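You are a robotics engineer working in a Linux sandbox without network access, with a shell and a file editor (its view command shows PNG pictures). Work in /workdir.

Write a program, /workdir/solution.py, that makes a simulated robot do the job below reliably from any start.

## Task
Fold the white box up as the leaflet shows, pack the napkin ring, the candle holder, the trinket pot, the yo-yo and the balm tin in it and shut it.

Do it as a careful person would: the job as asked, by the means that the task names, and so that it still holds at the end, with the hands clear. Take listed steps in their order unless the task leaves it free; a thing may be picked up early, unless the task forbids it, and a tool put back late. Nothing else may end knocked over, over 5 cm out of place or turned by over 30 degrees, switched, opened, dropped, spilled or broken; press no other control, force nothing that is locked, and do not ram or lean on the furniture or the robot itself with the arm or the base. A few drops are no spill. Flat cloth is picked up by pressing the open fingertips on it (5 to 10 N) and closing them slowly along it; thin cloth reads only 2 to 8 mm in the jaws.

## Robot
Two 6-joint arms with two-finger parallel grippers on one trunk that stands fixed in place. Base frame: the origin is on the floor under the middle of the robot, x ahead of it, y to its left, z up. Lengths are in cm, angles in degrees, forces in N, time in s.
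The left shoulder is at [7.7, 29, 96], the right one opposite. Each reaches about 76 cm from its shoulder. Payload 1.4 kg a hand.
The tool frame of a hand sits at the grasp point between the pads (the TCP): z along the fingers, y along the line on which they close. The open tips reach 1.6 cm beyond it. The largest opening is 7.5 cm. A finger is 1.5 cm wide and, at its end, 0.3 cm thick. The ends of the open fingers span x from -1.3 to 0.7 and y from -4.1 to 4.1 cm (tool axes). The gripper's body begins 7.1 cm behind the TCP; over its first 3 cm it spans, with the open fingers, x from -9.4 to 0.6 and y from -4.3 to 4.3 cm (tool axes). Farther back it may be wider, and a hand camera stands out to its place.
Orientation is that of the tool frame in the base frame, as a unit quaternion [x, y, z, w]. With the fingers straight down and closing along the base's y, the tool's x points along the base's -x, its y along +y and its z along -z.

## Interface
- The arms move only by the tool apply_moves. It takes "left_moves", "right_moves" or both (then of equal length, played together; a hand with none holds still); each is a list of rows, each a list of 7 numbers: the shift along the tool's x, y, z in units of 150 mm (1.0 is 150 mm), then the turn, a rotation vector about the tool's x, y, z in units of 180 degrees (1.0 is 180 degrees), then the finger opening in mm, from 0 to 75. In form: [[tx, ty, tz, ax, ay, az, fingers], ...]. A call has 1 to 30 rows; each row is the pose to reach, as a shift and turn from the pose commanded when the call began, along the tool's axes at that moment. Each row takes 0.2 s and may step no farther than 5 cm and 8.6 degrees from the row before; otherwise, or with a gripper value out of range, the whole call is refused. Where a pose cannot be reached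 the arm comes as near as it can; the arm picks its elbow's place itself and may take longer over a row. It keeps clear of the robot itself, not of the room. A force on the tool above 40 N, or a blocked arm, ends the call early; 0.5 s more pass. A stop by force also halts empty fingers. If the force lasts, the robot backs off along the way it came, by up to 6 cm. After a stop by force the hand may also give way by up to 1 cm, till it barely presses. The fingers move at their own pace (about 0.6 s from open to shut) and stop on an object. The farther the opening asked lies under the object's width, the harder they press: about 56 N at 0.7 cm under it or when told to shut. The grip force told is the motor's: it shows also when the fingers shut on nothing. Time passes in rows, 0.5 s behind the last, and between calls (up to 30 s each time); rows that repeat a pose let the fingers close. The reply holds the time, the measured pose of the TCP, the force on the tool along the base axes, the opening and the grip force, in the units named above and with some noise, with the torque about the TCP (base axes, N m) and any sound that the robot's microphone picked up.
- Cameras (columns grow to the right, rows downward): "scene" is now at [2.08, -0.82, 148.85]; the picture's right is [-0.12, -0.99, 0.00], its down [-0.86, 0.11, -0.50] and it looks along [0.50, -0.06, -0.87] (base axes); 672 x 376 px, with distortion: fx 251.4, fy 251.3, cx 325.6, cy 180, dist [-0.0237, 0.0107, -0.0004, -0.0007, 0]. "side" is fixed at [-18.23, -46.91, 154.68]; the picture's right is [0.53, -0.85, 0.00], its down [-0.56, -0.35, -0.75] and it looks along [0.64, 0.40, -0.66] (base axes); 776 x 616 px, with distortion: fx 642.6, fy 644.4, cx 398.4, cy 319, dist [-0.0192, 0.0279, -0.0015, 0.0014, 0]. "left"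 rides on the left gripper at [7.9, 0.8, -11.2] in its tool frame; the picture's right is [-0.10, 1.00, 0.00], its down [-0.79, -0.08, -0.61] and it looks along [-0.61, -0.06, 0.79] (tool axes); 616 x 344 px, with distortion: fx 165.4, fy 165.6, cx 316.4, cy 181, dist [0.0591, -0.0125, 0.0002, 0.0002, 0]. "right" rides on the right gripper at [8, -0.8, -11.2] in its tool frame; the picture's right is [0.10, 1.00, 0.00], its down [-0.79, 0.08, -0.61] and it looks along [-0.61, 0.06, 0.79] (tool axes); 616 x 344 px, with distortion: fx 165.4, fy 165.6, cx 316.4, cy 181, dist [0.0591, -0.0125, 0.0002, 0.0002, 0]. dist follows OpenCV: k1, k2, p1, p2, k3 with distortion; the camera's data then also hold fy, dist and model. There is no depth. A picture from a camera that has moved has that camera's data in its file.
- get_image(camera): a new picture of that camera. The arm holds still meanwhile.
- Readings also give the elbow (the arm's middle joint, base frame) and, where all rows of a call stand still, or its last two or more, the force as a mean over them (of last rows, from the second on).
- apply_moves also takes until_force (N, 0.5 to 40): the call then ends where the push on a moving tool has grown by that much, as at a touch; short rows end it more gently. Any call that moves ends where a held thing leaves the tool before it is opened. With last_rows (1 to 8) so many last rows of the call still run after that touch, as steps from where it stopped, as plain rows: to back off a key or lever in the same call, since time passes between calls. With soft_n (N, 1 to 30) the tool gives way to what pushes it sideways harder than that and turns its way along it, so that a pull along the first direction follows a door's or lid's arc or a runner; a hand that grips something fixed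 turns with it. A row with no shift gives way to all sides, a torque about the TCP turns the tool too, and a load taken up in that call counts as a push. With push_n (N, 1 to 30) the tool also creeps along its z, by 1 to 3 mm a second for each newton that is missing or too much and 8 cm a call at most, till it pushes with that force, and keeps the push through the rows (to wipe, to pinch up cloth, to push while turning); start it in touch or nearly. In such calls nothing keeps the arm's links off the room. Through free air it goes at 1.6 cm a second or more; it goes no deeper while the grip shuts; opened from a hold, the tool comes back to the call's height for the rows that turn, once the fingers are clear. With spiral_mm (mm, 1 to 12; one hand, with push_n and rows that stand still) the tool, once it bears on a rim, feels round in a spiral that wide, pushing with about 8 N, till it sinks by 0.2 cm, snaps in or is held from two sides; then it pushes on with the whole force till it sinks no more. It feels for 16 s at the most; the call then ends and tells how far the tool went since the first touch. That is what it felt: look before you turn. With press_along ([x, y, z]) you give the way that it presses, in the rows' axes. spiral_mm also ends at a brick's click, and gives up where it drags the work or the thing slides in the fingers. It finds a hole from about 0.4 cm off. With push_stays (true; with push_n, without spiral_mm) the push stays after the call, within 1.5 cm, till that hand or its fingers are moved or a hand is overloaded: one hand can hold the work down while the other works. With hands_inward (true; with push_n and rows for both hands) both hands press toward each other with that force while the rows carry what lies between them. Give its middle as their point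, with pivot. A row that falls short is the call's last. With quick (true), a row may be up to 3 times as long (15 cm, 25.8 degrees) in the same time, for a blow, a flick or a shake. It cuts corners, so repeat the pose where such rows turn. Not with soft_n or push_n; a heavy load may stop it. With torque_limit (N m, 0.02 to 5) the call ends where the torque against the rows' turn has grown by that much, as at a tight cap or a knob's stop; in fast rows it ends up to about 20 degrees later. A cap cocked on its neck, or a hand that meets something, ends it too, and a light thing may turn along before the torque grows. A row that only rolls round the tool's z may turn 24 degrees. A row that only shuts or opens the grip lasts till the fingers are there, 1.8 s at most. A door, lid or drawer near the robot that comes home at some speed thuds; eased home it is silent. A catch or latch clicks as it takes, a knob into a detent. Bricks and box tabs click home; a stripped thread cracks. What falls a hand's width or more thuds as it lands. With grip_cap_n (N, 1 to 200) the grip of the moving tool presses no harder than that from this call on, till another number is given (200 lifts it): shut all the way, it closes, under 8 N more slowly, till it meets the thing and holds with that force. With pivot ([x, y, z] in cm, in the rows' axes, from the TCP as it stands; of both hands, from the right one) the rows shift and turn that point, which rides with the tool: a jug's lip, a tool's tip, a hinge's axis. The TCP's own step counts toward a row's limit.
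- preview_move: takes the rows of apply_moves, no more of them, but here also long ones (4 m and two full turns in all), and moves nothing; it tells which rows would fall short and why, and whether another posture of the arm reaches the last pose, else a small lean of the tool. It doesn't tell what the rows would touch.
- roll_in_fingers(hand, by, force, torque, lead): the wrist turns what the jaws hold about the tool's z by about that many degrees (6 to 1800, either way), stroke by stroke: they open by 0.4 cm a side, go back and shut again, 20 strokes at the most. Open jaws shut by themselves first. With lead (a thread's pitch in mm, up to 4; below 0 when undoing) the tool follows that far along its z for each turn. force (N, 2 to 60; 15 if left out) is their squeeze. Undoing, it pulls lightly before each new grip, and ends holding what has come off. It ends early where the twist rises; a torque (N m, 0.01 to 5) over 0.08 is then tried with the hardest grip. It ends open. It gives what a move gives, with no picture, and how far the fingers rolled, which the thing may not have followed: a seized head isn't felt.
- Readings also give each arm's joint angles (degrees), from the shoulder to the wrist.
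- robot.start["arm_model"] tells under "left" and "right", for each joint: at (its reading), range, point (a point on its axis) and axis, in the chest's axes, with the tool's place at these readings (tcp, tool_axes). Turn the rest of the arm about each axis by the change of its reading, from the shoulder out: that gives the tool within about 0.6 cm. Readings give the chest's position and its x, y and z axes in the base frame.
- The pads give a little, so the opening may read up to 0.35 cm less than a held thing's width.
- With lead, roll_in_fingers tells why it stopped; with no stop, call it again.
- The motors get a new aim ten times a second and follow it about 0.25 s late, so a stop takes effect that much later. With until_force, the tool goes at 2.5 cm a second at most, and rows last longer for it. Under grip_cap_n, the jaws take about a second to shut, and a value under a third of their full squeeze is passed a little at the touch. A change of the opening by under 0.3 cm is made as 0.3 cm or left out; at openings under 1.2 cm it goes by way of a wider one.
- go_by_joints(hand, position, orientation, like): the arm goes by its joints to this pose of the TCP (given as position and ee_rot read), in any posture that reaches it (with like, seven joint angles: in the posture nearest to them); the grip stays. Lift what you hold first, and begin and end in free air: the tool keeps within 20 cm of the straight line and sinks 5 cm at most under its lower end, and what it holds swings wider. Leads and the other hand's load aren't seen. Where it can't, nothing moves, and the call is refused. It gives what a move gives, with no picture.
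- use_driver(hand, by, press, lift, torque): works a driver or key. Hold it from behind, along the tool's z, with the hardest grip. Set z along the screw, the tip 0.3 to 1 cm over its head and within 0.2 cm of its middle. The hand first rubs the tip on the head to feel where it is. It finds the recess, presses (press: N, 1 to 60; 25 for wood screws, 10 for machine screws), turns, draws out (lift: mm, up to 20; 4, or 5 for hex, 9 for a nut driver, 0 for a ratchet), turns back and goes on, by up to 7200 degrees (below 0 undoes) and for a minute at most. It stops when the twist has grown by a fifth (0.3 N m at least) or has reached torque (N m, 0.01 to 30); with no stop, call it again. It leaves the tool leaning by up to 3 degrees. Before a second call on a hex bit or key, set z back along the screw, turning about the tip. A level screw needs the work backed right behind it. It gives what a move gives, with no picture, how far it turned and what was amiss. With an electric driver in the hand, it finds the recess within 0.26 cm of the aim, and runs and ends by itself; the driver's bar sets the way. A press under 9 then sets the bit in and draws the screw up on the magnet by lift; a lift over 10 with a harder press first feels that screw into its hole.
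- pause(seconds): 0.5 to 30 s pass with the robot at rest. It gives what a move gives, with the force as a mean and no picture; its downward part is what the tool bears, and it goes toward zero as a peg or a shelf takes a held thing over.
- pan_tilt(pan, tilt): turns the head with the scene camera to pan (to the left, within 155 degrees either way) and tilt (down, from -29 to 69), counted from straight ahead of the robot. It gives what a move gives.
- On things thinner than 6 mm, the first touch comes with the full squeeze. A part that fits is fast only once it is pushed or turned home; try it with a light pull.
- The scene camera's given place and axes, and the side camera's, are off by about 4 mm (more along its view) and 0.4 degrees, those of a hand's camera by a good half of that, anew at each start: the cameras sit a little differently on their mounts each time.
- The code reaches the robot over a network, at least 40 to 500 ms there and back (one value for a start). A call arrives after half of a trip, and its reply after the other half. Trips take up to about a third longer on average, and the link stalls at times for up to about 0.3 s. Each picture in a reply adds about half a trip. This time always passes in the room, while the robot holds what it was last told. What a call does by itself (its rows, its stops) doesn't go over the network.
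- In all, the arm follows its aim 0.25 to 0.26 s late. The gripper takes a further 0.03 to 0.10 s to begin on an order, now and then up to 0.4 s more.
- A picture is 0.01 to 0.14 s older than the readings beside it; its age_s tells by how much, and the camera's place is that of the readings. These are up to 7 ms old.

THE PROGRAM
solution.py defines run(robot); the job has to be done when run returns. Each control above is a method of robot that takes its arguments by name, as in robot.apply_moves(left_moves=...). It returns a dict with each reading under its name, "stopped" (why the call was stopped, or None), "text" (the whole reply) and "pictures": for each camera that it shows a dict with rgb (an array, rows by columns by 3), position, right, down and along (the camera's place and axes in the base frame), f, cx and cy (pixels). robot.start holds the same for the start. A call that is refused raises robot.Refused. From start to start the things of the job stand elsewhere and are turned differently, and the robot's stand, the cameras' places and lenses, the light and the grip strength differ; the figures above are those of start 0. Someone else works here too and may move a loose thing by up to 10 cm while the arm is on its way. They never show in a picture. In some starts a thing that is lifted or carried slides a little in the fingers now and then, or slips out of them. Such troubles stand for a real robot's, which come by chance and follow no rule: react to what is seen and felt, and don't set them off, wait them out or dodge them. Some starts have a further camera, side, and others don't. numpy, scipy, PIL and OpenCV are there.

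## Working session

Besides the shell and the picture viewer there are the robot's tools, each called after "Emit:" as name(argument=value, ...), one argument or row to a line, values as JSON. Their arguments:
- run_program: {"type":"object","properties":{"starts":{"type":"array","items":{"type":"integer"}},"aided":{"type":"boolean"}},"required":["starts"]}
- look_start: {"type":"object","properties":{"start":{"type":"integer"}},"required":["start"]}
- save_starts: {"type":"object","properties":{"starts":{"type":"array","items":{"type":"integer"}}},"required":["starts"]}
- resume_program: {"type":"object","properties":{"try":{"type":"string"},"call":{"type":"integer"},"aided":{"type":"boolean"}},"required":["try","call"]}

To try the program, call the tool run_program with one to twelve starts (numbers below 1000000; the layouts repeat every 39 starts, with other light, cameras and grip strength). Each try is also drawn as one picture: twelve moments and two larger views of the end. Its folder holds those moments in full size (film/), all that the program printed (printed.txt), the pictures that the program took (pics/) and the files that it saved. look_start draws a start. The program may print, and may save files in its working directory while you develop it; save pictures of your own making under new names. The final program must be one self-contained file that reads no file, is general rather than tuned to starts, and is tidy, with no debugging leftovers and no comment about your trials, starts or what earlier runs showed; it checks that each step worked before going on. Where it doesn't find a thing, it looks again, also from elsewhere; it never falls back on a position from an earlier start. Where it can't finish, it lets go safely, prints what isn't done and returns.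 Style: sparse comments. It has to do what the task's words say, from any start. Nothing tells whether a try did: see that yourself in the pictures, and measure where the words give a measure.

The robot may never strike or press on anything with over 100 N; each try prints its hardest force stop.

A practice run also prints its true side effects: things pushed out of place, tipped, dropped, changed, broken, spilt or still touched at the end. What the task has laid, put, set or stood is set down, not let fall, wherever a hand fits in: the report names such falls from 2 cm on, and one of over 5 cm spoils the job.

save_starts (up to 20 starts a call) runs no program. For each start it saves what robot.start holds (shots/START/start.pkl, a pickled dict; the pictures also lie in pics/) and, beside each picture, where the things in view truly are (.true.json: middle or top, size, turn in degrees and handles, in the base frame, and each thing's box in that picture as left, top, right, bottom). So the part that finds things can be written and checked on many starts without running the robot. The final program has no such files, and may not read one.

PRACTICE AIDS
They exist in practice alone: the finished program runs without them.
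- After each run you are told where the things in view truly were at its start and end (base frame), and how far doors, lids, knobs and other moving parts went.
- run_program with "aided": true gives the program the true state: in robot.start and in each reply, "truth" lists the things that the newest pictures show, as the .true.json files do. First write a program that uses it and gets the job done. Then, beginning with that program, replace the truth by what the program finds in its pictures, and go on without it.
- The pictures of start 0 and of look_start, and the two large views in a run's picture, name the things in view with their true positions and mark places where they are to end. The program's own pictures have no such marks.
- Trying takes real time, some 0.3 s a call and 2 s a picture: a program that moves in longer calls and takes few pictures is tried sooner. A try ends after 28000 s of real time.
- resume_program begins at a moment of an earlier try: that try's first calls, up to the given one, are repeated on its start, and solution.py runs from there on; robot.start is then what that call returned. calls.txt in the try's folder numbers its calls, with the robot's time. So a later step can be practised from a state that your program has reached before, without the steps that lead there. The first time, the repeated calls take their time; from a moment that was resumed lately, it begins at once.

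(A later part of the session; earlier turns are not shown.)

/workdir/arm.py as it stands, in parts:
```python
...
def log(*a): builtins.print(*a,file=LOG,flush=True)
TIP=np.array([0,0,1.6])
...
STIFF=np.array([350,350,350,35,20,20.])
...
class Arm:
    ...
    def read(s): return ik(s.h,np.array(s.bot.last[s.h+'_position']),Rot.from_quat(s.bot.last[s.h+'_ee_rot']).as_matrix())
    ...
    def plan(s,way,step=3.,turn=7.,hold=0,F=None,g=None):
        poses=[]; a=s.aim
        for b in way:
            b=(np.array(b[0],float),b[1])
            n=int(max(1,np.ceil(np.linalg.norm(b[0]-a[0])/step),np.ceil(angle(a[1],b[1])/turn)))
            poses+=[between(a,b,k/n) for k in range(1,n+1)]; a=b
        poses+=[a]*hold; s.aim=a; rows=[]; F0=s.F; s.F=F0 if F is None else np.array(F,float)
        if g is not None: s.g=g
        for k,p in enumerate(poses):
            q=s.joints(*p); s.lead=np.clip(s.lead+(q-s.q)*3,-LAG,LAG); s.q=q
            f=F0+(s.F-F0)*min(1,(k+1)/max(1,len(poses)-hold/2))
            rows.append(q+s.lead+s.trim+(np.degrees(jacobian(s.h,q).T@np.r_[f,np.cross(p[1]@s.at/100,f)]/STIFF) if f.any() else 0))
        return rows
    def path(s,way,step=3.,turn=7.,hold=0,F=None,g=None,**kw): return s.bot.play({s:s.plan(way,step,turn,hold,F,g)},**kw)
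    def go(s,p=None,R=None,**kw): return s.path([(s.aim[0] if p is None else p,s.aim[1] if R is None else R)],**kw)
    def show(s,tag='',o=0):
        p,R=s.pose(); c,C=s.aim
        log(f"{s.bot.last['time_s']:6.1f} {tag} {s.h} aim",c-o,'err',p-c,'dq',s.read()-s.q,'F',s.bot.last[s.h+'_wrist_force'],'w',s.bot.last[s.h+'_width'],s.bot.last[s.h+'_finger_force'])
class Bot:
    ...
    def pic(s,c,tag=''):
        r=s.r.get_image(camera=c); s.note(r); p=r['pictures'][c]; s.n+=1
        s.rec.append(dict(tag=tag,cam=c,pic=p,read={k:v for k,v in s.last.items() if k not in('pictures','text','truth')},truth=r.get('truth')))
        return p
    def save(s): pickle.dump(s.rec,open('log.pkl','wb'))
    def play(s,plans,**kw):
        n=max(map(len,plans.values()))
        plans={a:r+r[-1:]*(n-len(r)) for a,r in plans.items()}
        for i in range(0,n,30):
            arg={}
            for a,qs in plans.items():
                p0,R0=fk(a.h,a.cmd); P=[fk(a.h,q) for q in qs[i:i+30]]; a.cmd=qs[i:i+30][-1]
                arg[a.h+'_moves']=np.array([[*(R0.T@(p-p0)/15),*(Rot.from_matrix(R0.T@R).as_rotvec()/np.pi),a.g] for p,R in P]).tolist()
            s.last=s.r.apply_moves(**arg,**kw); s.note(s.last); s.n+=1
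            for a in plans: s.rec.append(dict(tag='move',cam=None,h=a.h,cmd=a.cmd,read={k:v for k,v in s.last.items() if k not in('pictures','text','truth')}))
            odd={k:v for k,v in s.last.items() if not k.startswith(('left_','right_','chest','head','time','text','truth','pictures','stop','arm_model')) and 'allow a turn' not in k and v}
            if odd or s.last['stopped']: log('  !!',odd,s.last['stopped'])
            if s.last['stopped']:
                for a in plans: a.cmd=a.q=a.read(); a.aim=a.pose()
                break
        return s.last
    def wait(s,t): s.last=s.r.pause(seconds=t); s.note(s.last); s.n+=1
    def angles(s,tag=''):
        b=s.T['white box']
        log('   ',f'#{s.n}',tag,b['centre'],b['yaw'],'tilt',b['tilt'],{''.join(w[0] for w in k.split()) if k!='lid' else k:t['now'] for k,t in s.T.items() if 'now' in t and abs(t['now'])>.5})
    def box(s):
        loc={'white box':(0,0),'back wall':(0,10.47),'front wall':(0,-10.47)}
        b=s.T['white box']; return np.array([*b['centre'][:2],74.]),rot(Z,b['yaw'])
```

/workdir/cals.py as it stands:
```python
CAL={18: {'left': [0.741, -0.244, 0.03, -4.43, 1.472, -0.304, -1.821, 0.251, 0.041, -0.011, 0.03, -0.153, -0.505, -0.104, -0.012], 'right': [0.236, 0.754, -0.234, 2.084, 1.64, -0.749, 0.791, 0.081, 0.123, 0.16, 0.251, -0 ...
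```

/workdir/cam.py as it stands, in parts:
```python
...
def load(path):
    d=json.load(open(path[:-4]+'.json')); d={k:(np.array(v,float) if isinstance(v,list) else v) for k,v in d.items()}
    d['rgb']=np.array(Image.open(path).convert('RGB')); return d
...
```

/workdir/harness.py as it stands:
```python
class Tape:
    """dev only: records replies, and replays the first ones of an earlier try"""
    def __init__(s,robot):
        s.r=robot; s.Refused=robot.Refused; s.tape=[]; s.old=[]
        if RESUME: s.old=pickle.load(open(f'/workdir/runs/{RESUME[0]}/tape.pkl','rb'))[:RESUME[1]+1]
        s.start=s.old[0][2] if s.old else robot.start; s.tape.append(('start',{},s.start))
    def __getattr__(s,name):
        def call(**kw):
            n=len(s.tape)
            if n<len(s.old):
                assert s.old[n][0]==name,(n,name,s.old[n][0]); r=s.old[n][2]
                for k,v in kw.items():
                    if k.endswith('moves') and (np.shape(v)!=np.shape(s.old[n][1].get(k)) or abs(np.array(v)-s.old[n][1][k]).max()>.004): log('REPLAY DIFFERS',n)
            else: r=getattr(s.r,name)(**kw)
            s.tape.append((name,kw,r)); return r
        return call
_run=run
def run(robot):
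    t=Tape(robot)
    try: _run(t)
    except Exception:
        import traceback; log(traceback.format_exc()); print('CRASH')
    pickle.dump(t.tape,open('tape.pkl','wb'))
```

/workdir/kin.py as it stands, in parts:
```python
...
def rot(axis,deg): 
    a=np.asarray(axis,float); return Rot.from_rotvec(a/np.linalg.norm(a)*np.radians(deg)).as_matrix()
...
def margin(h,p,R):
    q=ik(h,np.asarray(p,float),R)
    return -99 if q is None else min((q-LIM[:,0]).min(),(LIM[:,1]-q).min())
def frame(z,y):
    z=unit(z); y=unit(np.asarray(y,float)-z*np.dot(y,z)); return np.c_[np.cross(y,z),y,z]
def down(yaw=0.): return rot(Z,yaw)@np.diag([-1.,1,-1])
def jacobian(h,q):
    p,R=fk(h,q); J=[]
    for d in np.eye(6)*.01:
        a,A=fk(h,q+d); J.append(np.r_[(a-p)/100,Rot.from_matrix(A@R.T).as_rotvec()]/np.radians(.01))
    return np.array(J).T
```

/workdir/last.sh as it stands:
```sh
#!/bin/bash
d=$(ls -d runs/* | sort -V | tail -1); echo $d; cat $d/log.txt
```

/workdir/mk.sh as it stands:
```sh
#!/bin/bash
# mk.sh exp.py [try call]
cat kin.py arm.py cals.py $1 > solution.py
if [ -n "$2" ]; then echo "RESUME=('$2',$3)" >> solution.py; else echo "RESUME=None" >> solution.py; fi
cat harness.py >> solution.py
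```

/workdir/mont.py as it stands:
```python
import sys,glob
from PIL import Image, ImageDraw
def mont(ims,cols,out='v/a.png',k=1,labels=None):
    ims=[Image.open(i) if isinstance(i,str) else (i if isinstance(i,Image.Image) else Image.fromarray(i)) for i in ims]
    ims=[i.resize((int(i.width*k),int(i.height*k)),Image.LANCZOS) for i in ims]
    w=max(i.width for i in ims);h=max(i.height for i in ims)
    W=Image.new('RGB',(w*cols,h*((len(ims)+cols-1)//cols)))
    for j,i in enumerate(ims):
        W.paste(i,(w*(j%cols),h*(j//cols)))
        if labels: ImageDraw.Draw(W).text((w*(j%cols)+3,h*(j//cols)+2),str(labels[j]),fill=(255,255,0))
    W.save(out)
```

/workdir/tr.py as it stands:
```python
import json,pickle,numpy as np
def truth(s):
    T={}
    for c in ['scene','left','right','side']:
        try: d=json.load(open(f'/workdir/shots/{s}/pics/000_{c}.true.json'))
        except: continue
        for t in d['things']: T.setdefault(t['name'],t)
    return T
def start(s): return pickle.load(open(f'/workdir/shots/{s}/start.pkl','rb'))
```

View /workdir/v/a.png

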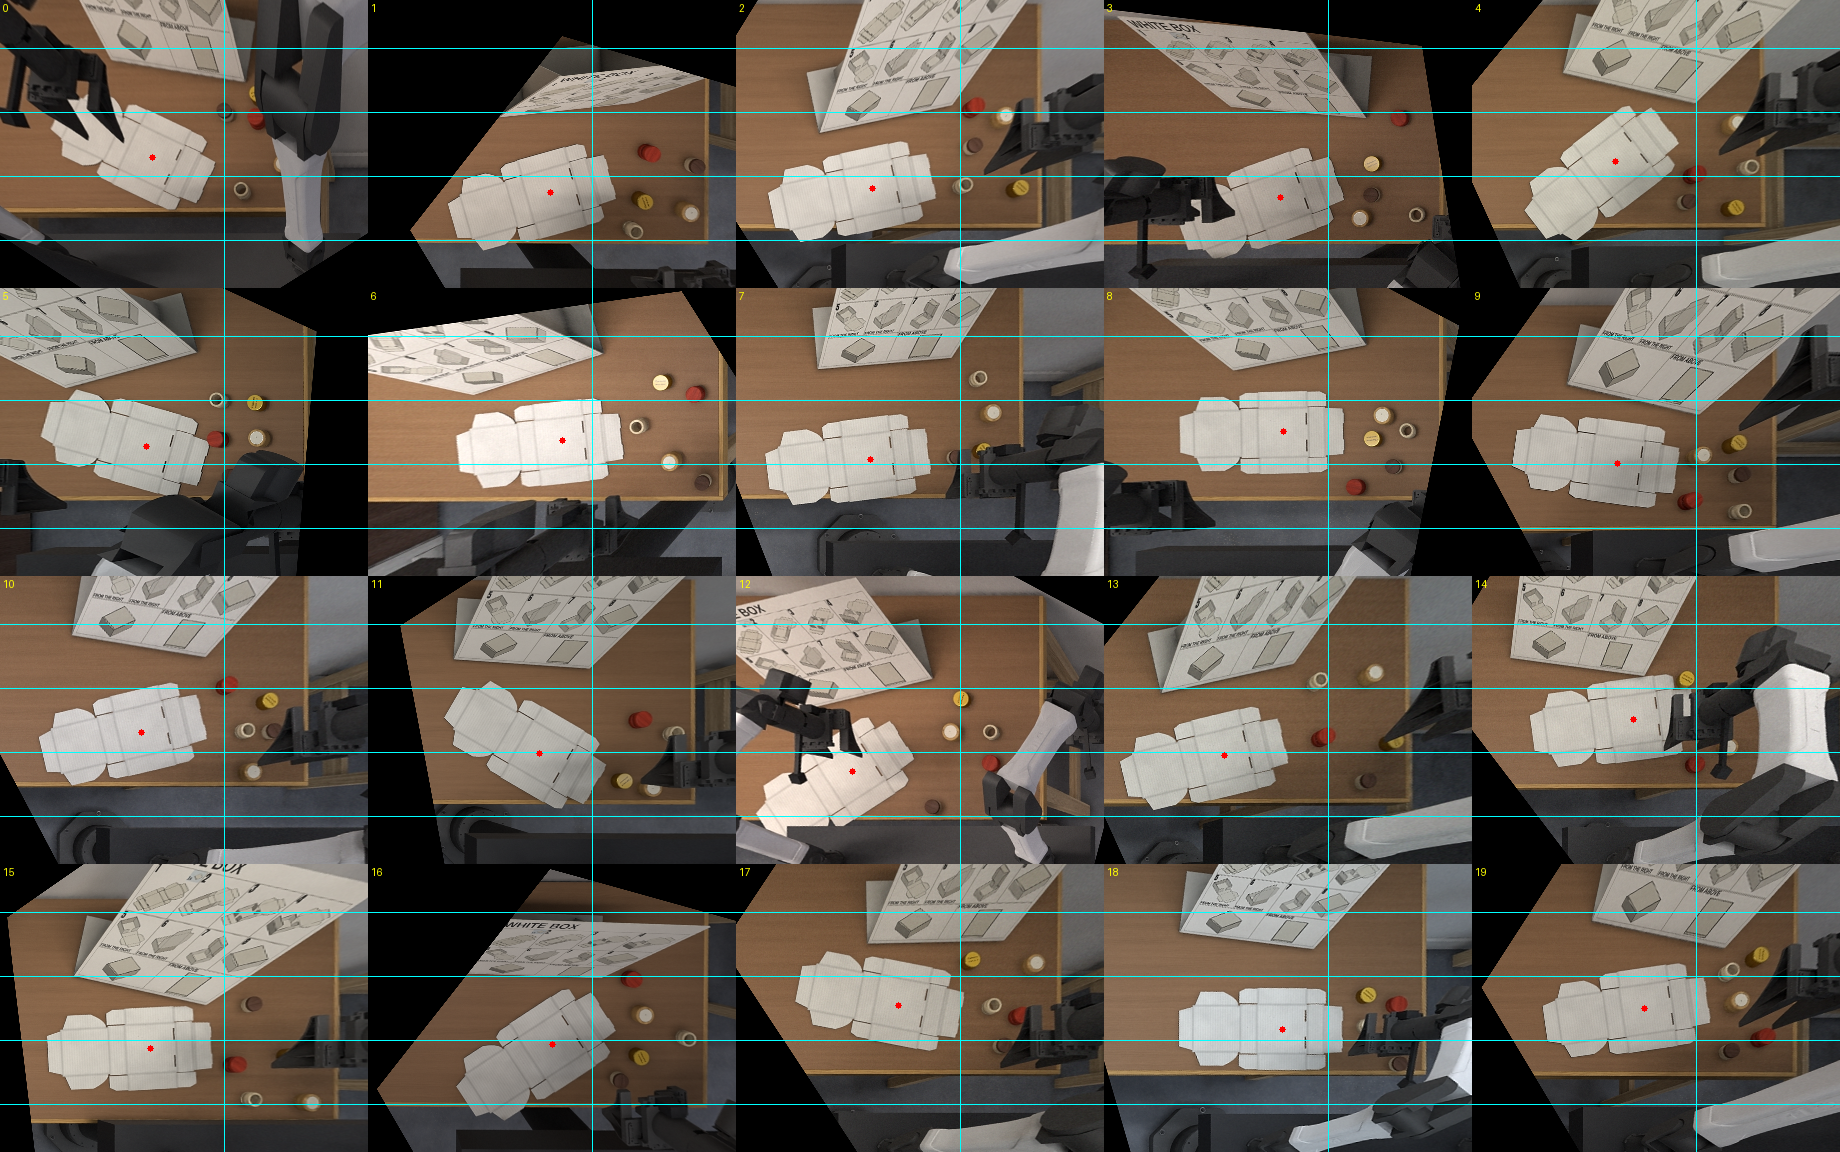

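View /workdir/v/b.png

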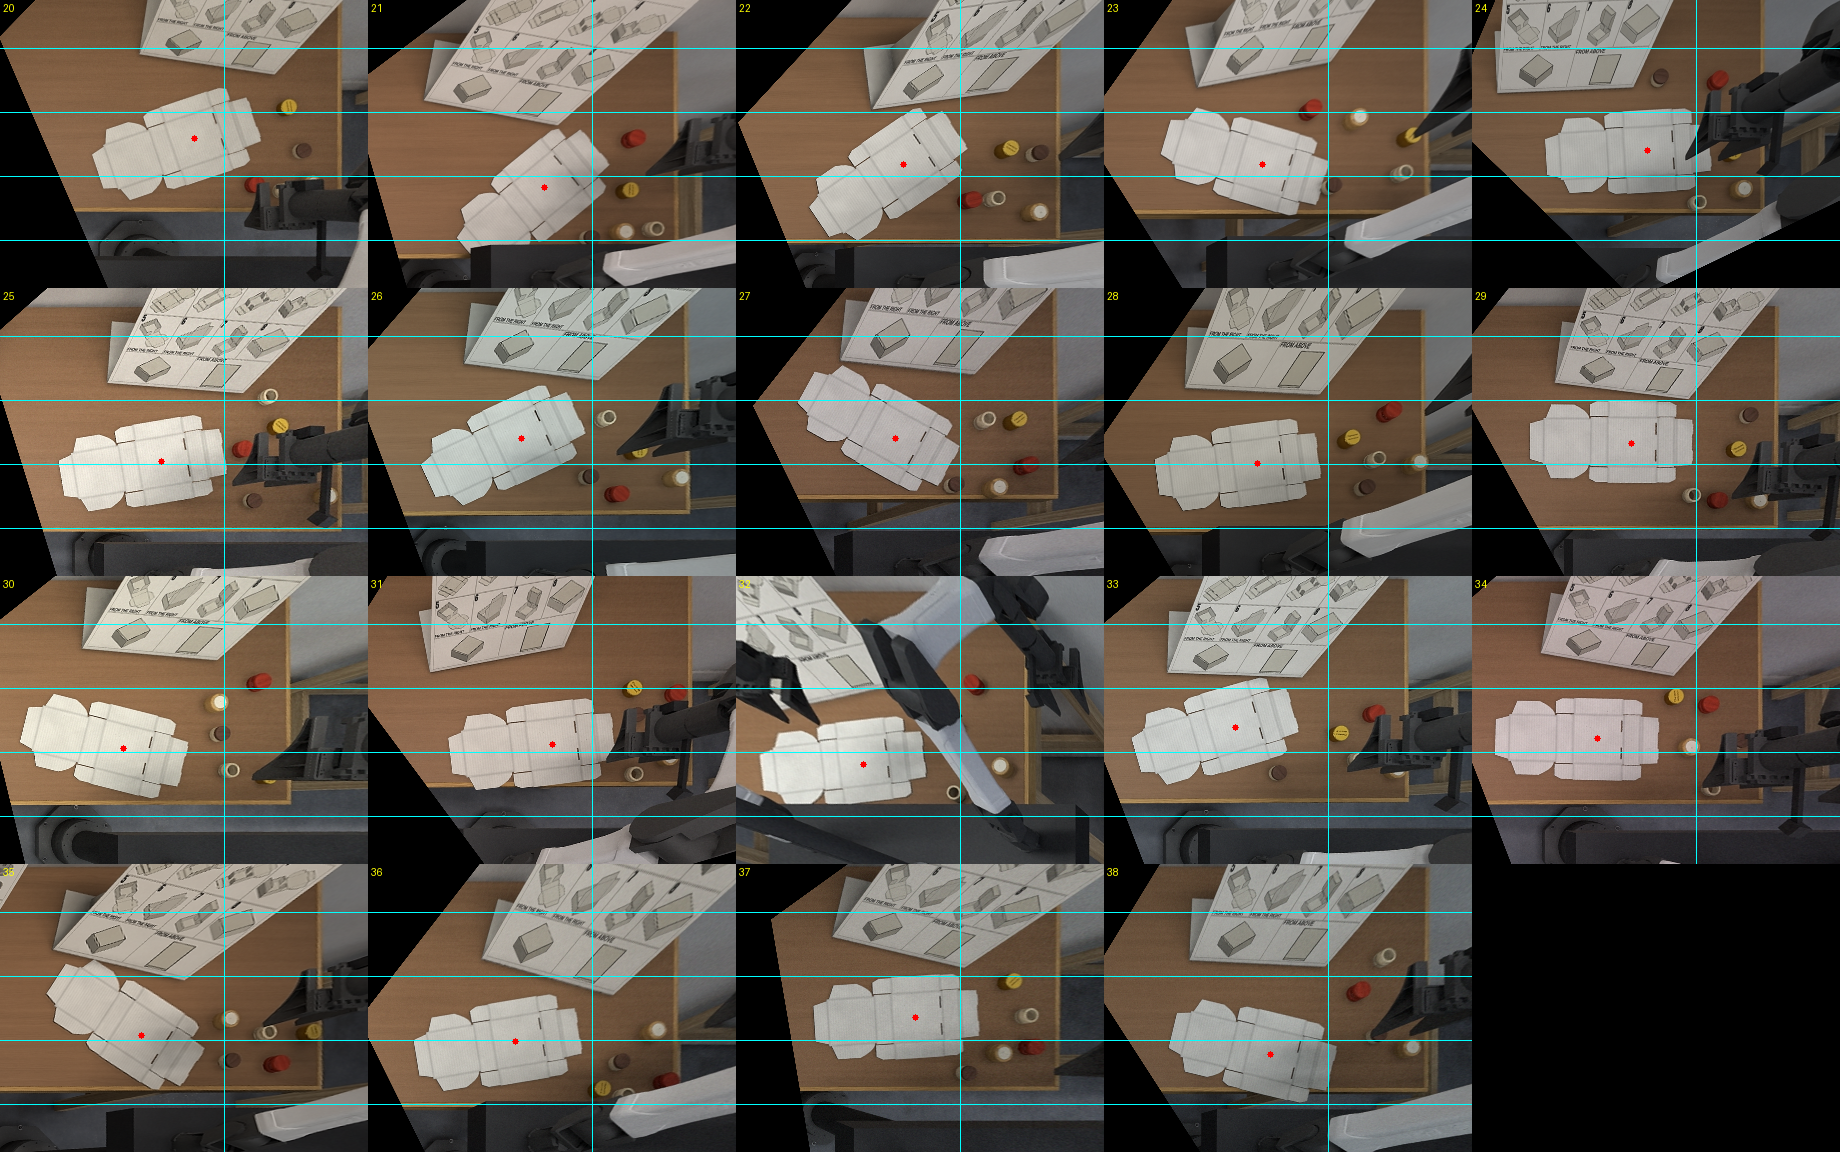

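```bash
cd /workdir
cat > prim.py <<'E'
def pinch(b,L,name,at,out,length,inset,cap,P,top,flip=1):
    c,B=b.box(); out=B@np.array(out,float); ax=np.cross(out,Z); R0=frame(-Z,out*flip); piv=c+B@np.array([*at,.3])-out*inset
    def pose(th,w,dz=0):
        A=rot(ax,th); return piv+Z*dz+A@out*w/2,A@R0
    w=min(7.5,length+inset+.6)
    L.at=TIP; L.path([pose(-3,w,4),pose(-3,w,1)],g=w*10,hold=2,grip_cap_n=cap)
    L.trim=L.trim+.6*(L.q-L.read())*[1,1,1,0,0,0]
    L.path([pose(-3,w,0)],step=.4); L.go(F=[0,0,-P],hold=3); L.show('press',c)
    L.path([pose(-3,length+inset,0)],g=0,hold=8); L.show('shut',c)
    w=b.last['left_width']; L.at=TIP-flip*Y*w/2
    L.path([pose(top/3,w),pose(2*top/3,w),pose(top,w)],turn=3,hold=1); b.angles('rolled')
    L.go(g=75,F=[0,0,0],hold=3); b.angles('open')
    L.path([pose(top,7.5,3)],grip_cap_n=200); L.trim*=0; L.at=TIP
E
cat > e9.py <<'E'
def run(robot):
    b=Bot(robot,CAL[18]); L,R=b.L,b.R
    L.go(L.aim[0]-Z*6)
    pinch(b,L,'left back ear',(-9.8,7.57),Y,5.88,1.2,5,16,45)
    c,B=b.box()
    RR=rot(Z,55)@rot(Y,-38)@down(0)
    L.path([(c+[-10,14,10],down(0))],g=0)
    R.path([(c+[2,-20,14],RR),(c+[2,-4,4],RR),(c+[2,-4,1.5],RR)],hold=1,g=0)
    R.go(c+[2,-4,.7],step=.4); R.go(F=[0,0,-12],hold=4); R.show('',c)
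    c,B=b.box()
    def ear(a,r): return c+B@[-10,7.57+r*np.cos(np.radians(a))+.4*np.sin(np.radians(a)),.15+r*np.sin(np.radians(a))-.3*np.cos(np.radians(a))*(a>90)],B@rot(X,-max(0,40-a/2.5))@down(0)
    L.path([ear(30,9),ear(5,8),ear(5,4.5)],step=1.5); b.angles('under')
    for a in (30,60,90,110,130,150,165):
        L.path([ear(x,4.5) for x in range(10,a+1,10)]+[ear(a,4.5)],step=1,hold=1); b.angles(f'in {a}'); L.show('',c)
        L.path([ear(x,4.5) for x in range(a,5,-10)],step=1.5); b.angles('out')
    b.wait(10); b.angles('later'); b.pic('side')
    L.path([ear(20,8),ear(60,10)],g=50)
    a=b.T['left back ear']['now']; c,B=b.box()
    def side(f,v=3.2,dz=0,pitch=0):
        p=rot(Y,f)@[-2.6,0,v]; return c+B@(p+[-7.65,7.57,.15+dz]),B@rot(Y,pitch)@down(0)
    L.path([side(0,dz=5),side(0)],hold=1); L.go(g=0,hold=6,grip_cap_n=20); L.show('grip',c); b.angles()
    for f in (20,45,70,90):
        L.path([side(x,pitch=-30*0+x*.3) for x in range(f-20,f+1,5)],step=.6,hold=2); L.show(f,c); b.angles(); log(b.last['left_torque'])
    b.pic('side')
    L.go(g=40,hold=3); b.angles('open'); L.go(L.aim[0]+Z*8); b.angles('up')
    b.pic('side'); b.save()
E
sed -i 's/cat kin.py arm.py cals.py/cat kin.py arm.py cals.py prim.py/' mk.sh; ./mk.sh e9.py && python3 dry.py 18
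```

```text
CRASH
#33  [43.2, 14.3, 74.1] 0.0 tilt 0 {}
[0.01, 0.02, -0.03]
  84.8 45 left aim [-7.23  7.57  4.25] err [-0.15 -0.04  0.03] dq [-0.05  0.22 -0.22  0.5  -0.4  -0.4 ] F [-1.2, 0.5, 0.0] w 0.0 0.1
    #34  [43.2, 14.3, 74.1] 0.0 tilt 0 {}
[0.01, 0.02, -0.03]
  87.0 70 left aim [-5.53  7.57  3.69] err [-0.15 -0.04  0.04] dq [-0.05  0.22 -0.22  0.5  -0.4  -0.4 ] F [-1.2, 0.5, 0.0] w 0.0 0.1
    #35  [43.2, 14.3, 74.1] 0.0 tilt 0 {}
[0.01, 0.02, -0.03]
UNREACHABLE left [38.75 21.87 76.75] [10.16 69.75 51.47 85.41 85.41  9.07]
Traceback (most recent call last):
  File "/workdir/solution.py", line 171, in run
    try: _run(t)
  File "/workdir/solution.py", line 147, in run
    L.path([side(x,pitch=-30*0+x*.3) for x in range(f-20,f+1,5)],step=.6,hold=2); L.show(f,c); b.angles(); log(b.last['left_torque'])
  File "/workdir/solution.py", line 72, in path
  File "/workdir/solution.py", line 68, in plan
    q=s.joints(*p); s.lead=np.clip(s.lead+(q-s.q)*3,-LAG,LAG); s.q=q
  File "/workdir/solution.py", line 57, in joints
    if q is None or min((q-s.off-LIM[:,0]).min(),(LIM[:,1]-q+s.off).min())<0: log('UNREACHABLE',s.h,p,q); s.bot.save(); raise RuntimeError('unreachable')
RuntimeError: unreachable
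```

```bash
cd /workdir && sed -i 's/pitch=-30\*0+x\*.3/pitch=-25+x*.38/; s/def side(f,v=3.2,dz=0,pitch=0)/def side(f,v=3.2,dz=0,pitch=-25)/' e9.py && ./mk.sh e9.py && python3 dry.py 18
```

```text
dry ok, t= 93 
```

Emit:
run_program(
  starts=[18],
  aided=true,
)

```text
start 18: the program ran to its end; ended at 110 s after 40 calls; force stops 0; side effects: gift box is still touched; picture: runs/013_start18/film.png
truly, at the start (base frame, cm): white box middle [43.2, 14.3, 74.1], turned 0.0 degrees; napkin ring middle [43.9, -11.1, 75.0], turned 19.0 degrees; white box inside top [43.2, 14.5, 74.3], turned 0.0 degrees; candle holder middle [39.9, -19.8, 75.0], turned 83.0 degrees; trinket pot middle [32.2, -21.1, 75.1], turned 50.0 degrees; yo-yo middle [50.5, -20.5, 75.1], turned 174.0 degrees; balm tin middle [53.4, -11.1, 74.9], turned 50.0 degrees; white box left front ear middle [32.9, 3.9, 74.1], turned to -0.0 degrees (shut 90.0, open 0.0); white box left side middle [33.0, 14.4, 74.1], turned to -0.0 degrees (shut 90.0, open 0.0); white box front wall middle [43.1, 3.8, 74.1], turned to -0.0 degrees (shut 90.0, open 0.0); white box wall top middle [43.1, 1.0, 74.1], turned to -0.0 degrees (shut 90.0, open 0.0); white box inner wall middle [43.1, -1.9, 74.1], turned to -0.0 degrees (shut 90.0, open 0.0); white box left back ear middle [33.0, 24.8, 74.1], turned to 0.0 degrees (shut 90.0, open 0.0); white box back wall middle [43.2, 24.8, 74.1], turned to -0.0 degrees (shut 90.0, open 0.0); white box right front ear middle [53.3, 3.8, 74.1], turned to -0.0 degrees (shut 90.0, open 0.0); white box right side middle [53.4, 14.3, 74.1], turned to -0.0 degrees (shut 90.0, open 0.0)
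truly, at the end (base frame, cm): white box middle [43.5, 14.2, 74.1], turned 1.0 degrees; napkin ring middle [43.9, -11.1, 75.0], turned 19.0 degrees; white box inside top [43.5, 14.3, 74.3], turned 1.0 degrees; candle holder middle [39.9, -19.8, 75.0], turned 83.0 degrees; trinket pot middle [32.2, -21.1, 75.1], turned 50.0 degrees; yo-yo middle [50.5, -20.5, 75.1], turned 174.0 degrees; white box front wall middle [43.7, 3.7, 74.1], turned to 0.0 degrees (shut 90.0, open 0.0); white box wall top middle [43.7, 0.8, 74.2], turned to -0.0 degrees (shut 90.0, open 0.0); white box right side middle [53.7, 14.3, 74.1], turned to 0.0 degrees (shut 90.0, open 0.0); white box right front ear middle [53.9, 3.8, 74.2], turned to 0.1 degrees (shut 90.0, open 0.0); white box inner wall middle [43.7, -2.0, 74.2], turned to -0.0 degrees (shut 90.0, open 0.0); white box left side middle [33.3, 14.0, 74.1], turned to 0.0 degrees (shut 90.0, open 0.0); white box left front ear middle [33.5, 3.5, 74.2], turned to 0.0 degrees (shut 90.0, open 0.0); white box back wall middle [43.4, 24.6, 74.1], turned to 0.0 degrees (shut 90.0, open 0.0); white box left back ear middle [33.2, 24.5, 74.3], turned to 2.9 degrees (shut 90.0, open 0.0); white box right back ear middle [53.6, 24.7, 74.2], turned to 0.0 degrees (shut 90.0, open 0.0)
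truly, parts that move: white box left front ear turns from 90 (shut) to 0 (open) degrees: -0 at the start, -0 to -0 on the way, 0 at the end; white box left side turns from 90 (shut) to 0 (open) degrees: -0 at the start, -0 to -0 on the way, 0 at the end; white box front wall turns from 90 (shut) to 0 (open) degrees: -0 at the start, -0 to -0 on the way, 0 at the end; white box wall top turns from 90 (shut) to 0 (open) degrees: -0 at the start, -0 to -0 on the way, -0 at the end; white box inner wall turns from 90 (shut) to 0 (open) degrees: -0 at the start, -0 to -0 on the way, -0 at the end; white box left back ear turns from 90 (shut) to 0 (open) degrees: 0 at the start, 0 to 3.1 on the way, 2.9 at the end; white box back wall turns from 90 (shut) to 0 (open) degrees: -0 at the start, -0 to -0 on the way, 0 at the end; white box right front ear turns from 90 (shut) to 0 (open) degrees: -0 at the start, -0 to 0.1 on the way, 0.1 at the end
```

```bash
cd /workdir && ./last.sh | cut -c1-170
```

```text
runs/013_start18
   7.1 press left aim [-9.8  10.11  0.1 ] err [-0.02  0.25 -0.17] dq [-0.26  0.32 -0.   -0.12  0.35  0.02] F [2.9, -2.1, 15.4] w 7.46 0.0
   9.7 shut left aim [-9.8   9.91  0.11] err [-0.03  0.39 -0.17] dq [-0.26  0.21  0.13 -0.21  0.69 -0.31] F [0.7, 2.7, 9.9] w 6.75 8.1
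    #6 rolled [43.4, 14.1, 74.1] 0.0 tilt 0 {'lbe': 3.1}
    #7 open [43.4, 14.1, 74.1] 0.0 tilt 0 {'lbe': 3.1}
  28.9  right aim [ 2.  -4.   0.7] err [-0.26 -0.2  -0.44] dq [ 0.05  0.15  0.71 -0.5   0.12  0.37] F [-1.1, -1.3, 15.6] w 0.0 45.5
    #13 under [43.4, 14.1, 74.1] 1.0 tilt 0 {}
    #14 in 30 [43.4, 14.1, 74.1] 1.0 tilt 0 {'lbe': 2.8}
  33.7  left aim [-10.    11.67   2.4 ] err [ 0.01 -0.01 -0.1 ] dq [-0.07  0.2   0.04 -0.22 -0.25 -0.38] F [2.9, 1.3, -1.3] w 0.0 45.8
    #15 out [43.4, 14.1, 74.1] 1.0 tilt 0 {'lbe': 2.9}
    #16 in 60 [43.4, 14.1, 74.1] 1.0 tilt 0 {'lbe': 2.9}
  37.6  left aim [-10.    10.17   4.05] err [-0.03 -0.08  0.03] dq [ 0.06 -0.05  0.04  0.02 -0.16  0.04] F [-0.4, 0.2, -2.4] w 0.0 45.5
    #17 out [43.4, 14.1, 74.1] 1.0 tilt 0 {'lbe': 2.9}
    #18 in 90 [43.4, 14.1, 74.1] 1.0 tilt 0 {'lbe': 2.9}
  42.7  left aim [-10.     7.97   4.65] err [-0.02  0.    0.04] dq [-0.07 -0.12  0.08  0.01 -0.17 -0.18] F [-3.6, 1.4, 0.3] w 0.0 46.0
    #19 out [43.5, 14.1, 74.1] 1.0 tilt 0 {'lbe': 2.9}
    #20 in 110 [43.5, 14.1, 74.1] 1.0 tilt 0 {'lbe': 2.9}
  48.8  left aim [-10.     6.41   4.48] err [ 0.1  -0.22 -0.06] dq [ 0.24  0.38 -0.45  0.09 -0.12  0.27] F [-4.2, 1.5, 1.4] w 0.0 45.3
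    #21 out [43.5, 14.1, 74.1] 1.0 tilt 0 {'lbe': 2.9}
    #22 in 130 [43.5, 14.1, 74.1] 1.0 tilt 0 {'lbe': 2.9}
  55.7  left aim [-10.     4.98   3.79] err [0.18 0.16 0.21] dq [-0.32 -0.21 -0.29  0.33  0.03 -0.39] F [-2.3, 1.1, 0.6] w 0.0 45.1
    #23 out [43.5, 14.1, 74.1] 1.0 tilt 0 {'lbe': 2.9}
    #24 in 150 [43.5, 14.1, 74.1] 1.0 tilt 0 {'lbe': 2.9}
  63.3  left aim [-10.     3.87   2.66] err [ 0.14 -0.02  0.08] dq [-0.06  0.07 -0.37  0.22 -0.05 -0.13] F [-3.2, 0.9, 1.7] w 0.0 45.1
    #25 out [43.5, 14.1, 74.1] 1.0 tilt 0 {'lbe': 2.9}
    #26 in 165 [43.5, 14.1, 74.1] 1.0 tilt 0 {'lbe': 2.9}
  71.7  left aim [-10.     3.33   1.6 ] err [0.16 0.07 0.11] dq [-0.23 -0.12 -0.16  0.08 -0.06 -0.19] F [-2.8, 1.5, 1.5] w 0.0 45.4
    #27 out [43.5, 14.1, 74.1] 1.0 tilt 0 {'lbe': 2.9}
    #28 later [43.5, 14.1, 74.1] 1.0 tilt 0 {'lbe': 2.9}
  96.5 grip left aim [-10.38   7.39   3.35] err [-0.27 -0.03  0.17] dq [ 0.17 -0.67  0.2   0.75  0.05  0.6 ] F [0.1, 0.2, 1.5] w 0.0 8.7
    #32  [43.5, 14.2, 74.1] 1.0 tilt 0 {'lbe': 2.9}
  98.7 20 left aim [-9.13  7.41  4.05] err [ 0.03 -0.03  0.11] dq [ 0.09 -0.15 -0.1   0.19  0.1   0.02] F [-4.1, 0.6, 1.5] w 0.0 8.7
    #33  [43.5, 14.2, 74.1] 1.0 tilt 0 {'lbe': 2.9}
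[0.04, -0.06, 0.07]
 100.9 45 left aim [-7.36  7.44  4.25] err [-0.04 -0.06 -0.11] dq [ 0.09  0.06  0.22 -0.35 -0.06 -0.  ] F [-3.6, 0.1, -0.3] w 0.0 8.9
    #34  [43.5, 14.2, 74.1] 1.0 tilt 0 {'lbe': 2.9}
[0.0, -0.07, 0.07]
 103.2 70 left aim [-5.66  7.47  3.69] err [-0.08 -0.08  0.06] dq [ 0.05 -0.25  0.26 -0.1  -0.25 -0.15] F [-5.3, 0.8, 0.5] w 0.0 8.6
    #35  [43.5, 14.2, 74.1] 1.0 tilt 0 {'lbe': 2.9}
[0.03, -0.07, 0.01]
 105.4 90 left aim [-4.58  7.49  2.75] err [ 0.1  -0.05 -0.05] dq [ 0.01 -0.01  0.05 -0.33 -0.12 -0.22] F [-5.3, 0.1, 0.6] w 0.0 9.4
    #36  [43.5, 14.2, 74.1] 1.0 tilt 0 {'lbe': 2.9}
[0.02, -0.07, 0.01]
    #38 open [43.5, 14.2, 74.1] 1.0 tilt 0 {'lbe': 2.9}
    #39 up [43.5, 14.2, 74.1] 1.0 tilt 0 {'lbe': 2.9}
```

```bash
cd /workdir && python3 - <<'E'
import pickle,numpy as np
from mont import *
L=[e for e in pickle.load(open('runs/012_start18/log.pkl','rb')) if e['cam']]
mont([L[i]['pic']['rgb'][110:260,220:430] for i in (0,1,2,6)],2,k=3.6)
E
```

```text
(no output)
```

View /workdir/v/a.png

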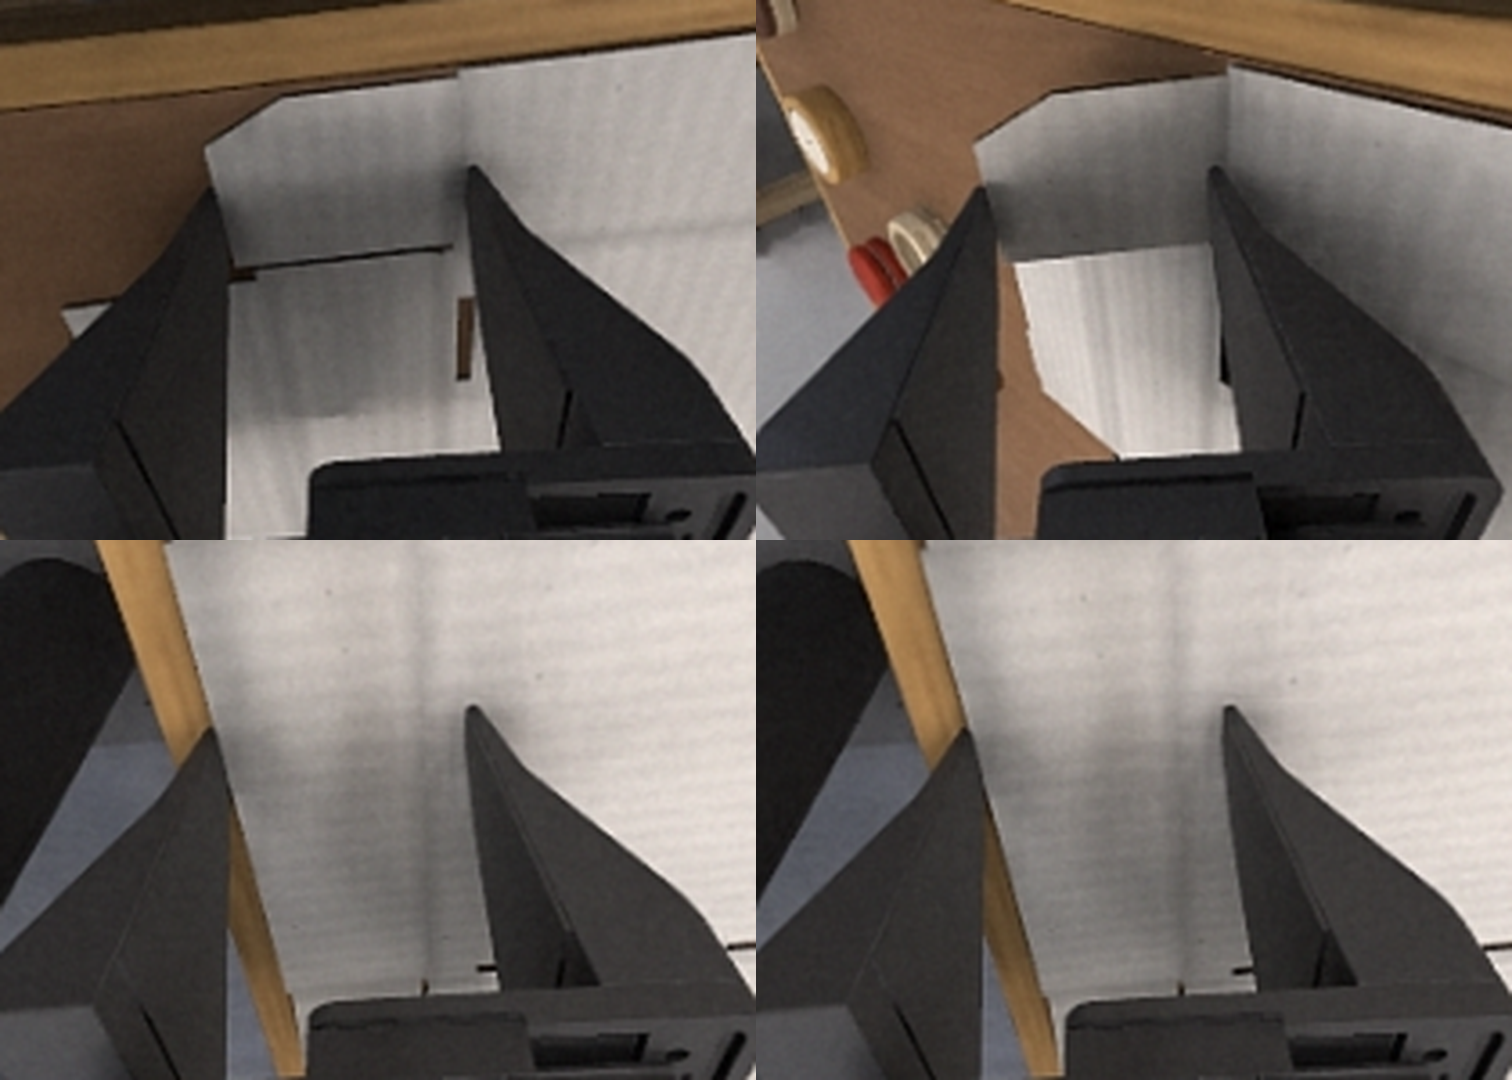

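```bash
cd /workdir && python3 - <<'E'
s=open('arm.py').read()
s=s.replace("""        poses=[]; a=s.aim
        for b in way:
            b=(np.array(b[0],float),b[1])
""","""        poses=[]; a=s.aim; G=[]
        if g is not None: s.g=g
        for b in way:
            if len(b)>2: s.g=b[2]
            b=(np.array(b[0],float),b[1])
""")
s=s.replace("for k in range(1,n+1)]; a=b\n","for k in range(1,n+1)]; a=b; G+=[s.g]*n\n")
s=s.replace("poses+=[a]*hold; s.aim=a;","poses+=[a]*hold; G+=[s.g]*hold; s.aim=a;")
s=s.replace("""        if g is not None: s.g=g
        for k,p""","        for k,p")
s=s.replace("rows.append(q+s.lead+s.trim+(np.degrees(jacobian(s.h,q).T@np.r_[f,np.cross(p[1]@s.at/100,f)]/STIFF) if f.any() else 0))","rows.append(np.r_[q+s.lead+s.trim+(np.degrees(jacobian(s.h,q).T@np.r_[f,np.cross(p[1]@s.at/100,f)]/STIFF) if f.any() else 0),G[k]])")
s=s.replace("a.cmd=qs[i:i+30][-1]","a.cmd=qs[i:i+30][-1][:6]")
s=s.replace("/np.pi),a.g] for p,R in P]","/np.pi),q[6]] for (p,R),q in zip(P,qs[i:])]")
open('arm.py','w').write(s)
E
cat > prim.py <<'E'
def pinch(b,L,name,at,out,length,P,top,flip=1,end=.4,dphi=7.,seat=-3):
    c,B=b.box(); out=B@np.array(out,float); ax=np.cross(out,Z); R0=frame(-Z,out*flip); h=c+B@np.array([*at,.15]); d0=7.0-length
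    def pose(phi,d,dz=0):
        i=h-out*d+Z*.15; e=h+rot(ax,phi)@(out*length+Z*.15); w=np.linalg.norm(e-i); u=(e-i)/w
        A=rot(ax,np.degrees(np.arcsin(u[2]))+seat); return i+A@out*w/2+Z*dz,A@R0,w*10
    p,R,_=pose(0,d0); p=p+out*.25
    L.at=TIP; L.path([(p+Z*4,rot(ax,8)@R),(p+Z,R)],g=75,hold=2,grip_cap_n=200)
    L.trim=L.trim+.6*(L.q-L.read())*[1,1,1,0,0,0]
    L.path([(p,R)],step=.4); L.go(F=[0,0,-P],hold=3); L.show('press',c)
    L.path([pose(0,d0-.1)],hold=3); L.show('shut',c)
    L.at=TIP-flip*Y*3.2; n=int(np.ceil(top/dphi))
    L.path([pose(top*k/n,d0-.1+(end-d0+.1)*k/n) for k in range(1,n+1)],turn=8.5); L.show('roll',c); b.angles('rolled'); b.pic(L.h)
    L.go(g=75,F=[0,0,0],hold=3)
    L.go(L.aim[0]+Z*3); L.trim*=0; L.at=TIP; b.angles('up')
E
cat > e10.py <<'E'
def run(robot):
    b=Bot(robot,CAL[18]); L,R=b.L,b.R
    L.go(L.aim[0]-Z*6)
    pinch(b,L,'left side',(-7.65,5),-X,5.12,14,30,-1,end=.6,dphi=6)
    L.go(L.aim[0]+Z*5)
    pinch(b,L,'right side',(7.65,6),X,5.12,14,56,1)
    L.go(L.aim[0]+Z*5)
    pinch(b,L,'inner',(0,-13.69),-Y,5.06,14,42,-1,end=1.0)
    b.pic('side'); b.save()
E
./mk.sh e10.py && python3 dry.py 18
python3 - <<'E'
exec(open('/workdir/kin.py').read())
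for x in (26,28,30,33):
  for y in (14,22,30):
    print(x,y,[max([t for t in range(0,80) if margin('left',np.array([x,y,74+5.12*np.sin(np.radians(t))/2])-1.6*(rot(Y,t)@down(yw))[:,2],rot(Y,t)@down(yw))>0],default=-1) for yw in(-90,90)],end='  ')
  print()
E
```

```text
CRASH
 -1.8  -0.64] F [-1.2, 0.5, 0.0] w 7.5 0.1
  23.2 shut left aim [9.32 6.   0.12] err [-0.17 -0.61 -1.06] dq [ 0.08  0.68  0.82 -1.53 -1.8  -0.46] F [-1.2, 0.5, 0.0] w 6.899999999999999 0.1
  25.6 roll left aim [8.93 6.   2.3 ] err [-1.76  0.03 -2.29] dq [ 0.08  1.07  0.92  2.61 -2.04  0.86] F [-1.2, 0.5, 0.0] w 5.226069673455265 0.1
    #15 rolled [43.2, 14.3, 74.1] 0.0 tilt 0 {}
    #18 up [43.2, 14.3, 74.1] 0.0 tilt 0 {}
UNREACHABLE left [43.2  -1.2  76.62] None
Traceback (most recent call last):
  File "/workdir/solution.py", line 156, in run
    try: _run(t)
  File "/workdir/solution.py", line 134, in run
    pinch(b,L,'inner',(0,-13.69),-Y,5.06,14,42,-1,end=1.0)
  File "/workdir/solution.py", line 119, in pinch
    L.at=TIP; L.path([(p+Z*4,rot(ax,8)@R),(p+Z,R)],g=75,hold=2,grip_cap_n=200)
  File "/workdir/solution.py", line 73, in path
  File "/workdir/solution.py", line 69, in plan
    q=s.joints(*p); s.lead=np.clip(s.lead+(q-s.q)*3,-LAG,LAG); s.q=q
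  File "/workdir/solution.py", line 57, in joints
    if q is None or min((q-s.off-LIM[:,0]).min(),(LIM[:,1]-q+s.off).min())<0: log('UNREACHABLE',s.h,p,q); s.bot.save(); raise RuntimeError('unreachable')
RuntimeError: unreachable

26 14 [53, 58]  26 22 [57, 60]  26 30 [60, 60]  
28 14 [50, 54]  28 22 [54, 56]  28 30 [56, 56]  
30 14 [46, 50]  30 22 [50, 52]  30 30 [52, 52]  
33 14 [41, 45]  33 22 [45, 47]  33 30 [47, 47]  
```

```bash
cd /workdir && sed -i "s/pinch(b,L,'inner',(0,-13.69)/pinch(b,L,'inner',(-4.2,-13.69)/; s/5.12,14,30,-1,end=.6,dphi=6/5.12,14,40,-1,end=.5,dphi=7/" e10.py && ./mk.sh e10.py && python3 dry.py 18 | tail -12 | cut -c1-150
```

```text
  File "/workdir/solution.py", line 156, in run
    try: _run(t)
  File "/workdir/solution.py", line 131, in run
    L.go(L.aim[0]+Z*5)
  File "/workdir/solution.py", line 74, in go
  File "/workdir/solution.py", line 73, in path
  File "/workdir/solution.py", line 69, in plan
    q=s.joints(*p); s.lead=np.clip(s.lead+(q-s.q)*3,-LAG,LAG); s.q=q
  File "/workdir/solution.py", line 57, in joints
    if q is None or min((q-s.off-LIM[:,0]).min(),(LIM[:,1]-q+s.off).min())<0: log('UNREACHABLE',s.h,p,q); s.bot.save(); raise RuntimeError('unreachabl
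RuntimeError: unreachable
```

```bash
cd /workdir && sed -i "s/L.go(L.aim\[0\]+Z\*5)/L.go(L.aim[0]+Z*5,down(-90))/" e10.py && sed -i 's/L.go(L.aim\[0\]+Z\*3); L.trim/L.go(L.aim[0]+Z*2.5,between(L.aim,(p,R),.3)[1]); L.trim/' prim.py && ./mk.sh e10.py && python3 dry.py 18 | tail -12 | cut -c1-150
```

```text
dry ok, t= 45 
```

Emit:
run_program(
  starts=[18],
  aided=true,
)

```text
start 18: the program ran to its end; ended at 48 s after 28 calls; force stops 0; side effects: none; picture: runs/014_start18/film.png
truly, at the start (base frame, cm): white box middle [43.2, 14.3, 74.1], turned 0.0 degrees; napkin ring middle [43.9, -11.1, 75.0], turned 19.0 degrees; white box inside top [43.2, 14.5, 74.3], turned 0.0 degrees; candle holder middle [39.9, -19.8, 75.0], turned 83.0 degrees; trinket pot middle [32.2, -21.1, 75.1], turned 50.0 degrees; yo-yo middle [50.5, -20.5, 75.1], turned 174.0 degrees; balm tin middle [53.4, -11.1, 74.9], turned 50.0 degrees; white box left front ear middle [32.9, 3.9, 74.1], turned to -0.0 degrees (shut 90.0, open 0.0); white box left side middle [33.0, 14.4, 74.1], turned to -0.0 degrees (shut 90.0, open 0.0); white box front wall middle [43.1, 3.8, 74.1], turned to -0.0 degrees (shut 90.0, open 0.0); white box wall top middle [43.1, 1.0, 74.1], turned to -0.0 degrees (shut 90.0, open 0.0); white box inner wall middle [43.1, -1.9, 74.1], turned to -0.0 degrees (shut 90.0, open 0.0); white box left back ear middle [33.0, 24.8, 74.1], turned to 0.0 degrees (shut 90.0, open 0.0); white box back wall middle [43.2, 24.8, 74.1], turned to -0.0 degrees (shut 90.0, open 0.0); white box right front ear middle [53.3, 3.8, 74.1], turned to -0.0 degrees (shut 90.0, open 0.0); white box right side middle [53.4, 14.3, 74.1], turned to -0.0 degrees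 (shut 90.0, open 0.0)
truly, at the end (base frame, cm): white box middle [44.5, 14.1, 74.2], turned 1.0 degrees; napkin ring middle [43.9, -11.1, 75.0], turned 19.0 degrees; white box inside top [44.5, 14.2, 74.3], turned 1.0 degrees; candle holder middle [39.9, -19.8, 75.0], turned 83.0 degrees; trinket pot middle [32.2, -21.1, 75.1], turned 50.0 degrees; yo-yo middle [50.5, -20.5, 75.1], turned 174.0 degrees; balm tin middle [53.4, -11.1, 74.9], turned 50.0 degrees; white box wall top middle [44.7, 0.7, 74.2], turned to 1.2 degrees (shut 90.0, open 0.0); white box inner wall middle [44.8, -2.1, 74.2], turned to -0.9 degrees (shut 90.0, open 0.0); white box front wall middle [44.7, 3.6, 74.2], turned to -0.0 degrees (shut 90.0, open 0.0); white box left front ear middle [34.5, 3.4, 74.2], turned to 0.2 degrees (shut 90.0, open 0.0); white box right front ear middle [54.9, 3.7, 74.2], turned to 0.3 degrees (shut 90.0, open 0.0); white box left side middle [34.3, 13.9, 74.2], turned to 0.6 degrees (shut 90.0, open 0.0); white box right side middle [54.7, 14.2, 74.2], turned to 0.2 degrees (shut 90.0, open 0.0); white box back wall middle [44.3, 24.5, 74.1], turned to 0.0 degrees (shut 90.0, open 0.0); white box left back ear middle [34.1, 24.3, 74.2], turned to 1.1 degrees (shut 90.0, open 0.0)
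truly, parts that move: white box left front ear turns from 90 (shut) to 0 (open) degrees: -0 at the start, -0 to 0.2 on the way, 0.2 at the end; white box left side turns from 90 (shut) to 0 (open) degrees: -0 at the start, -0 to 0.7 on the way, 0.6 at the end; white box front wall turns from 90 (shut) to 0 (open) degrees: -0 at the start, -0.1 to 0.1 on the way, -0 at the end; white box wall top turns from 90 (shut) to 0 (open) degrees: -0 at the start, -0 to 1.2 on the way, 1.2 at the end; white box inner wall turns from 90 (shut) to 0 (open) degrees: -0 at the start, -0.9 to -0 on the way, -0.9 at the end; white box left back ear turns from 90 (shut) to 0 (open) degrees: 0 at the start, 0 to 1.1 on the way, 1.1 at the end; white box back wall turns from 90 (shut) to 0 (open) degrees: -0 at the start, -0 to 0.3 on the way, 0 at the end; white box right front ear turns from 90 (shut) to 0 (open) degrees: -0 at the start, -0 to 0.3 on the way, 0.3 at the end
```

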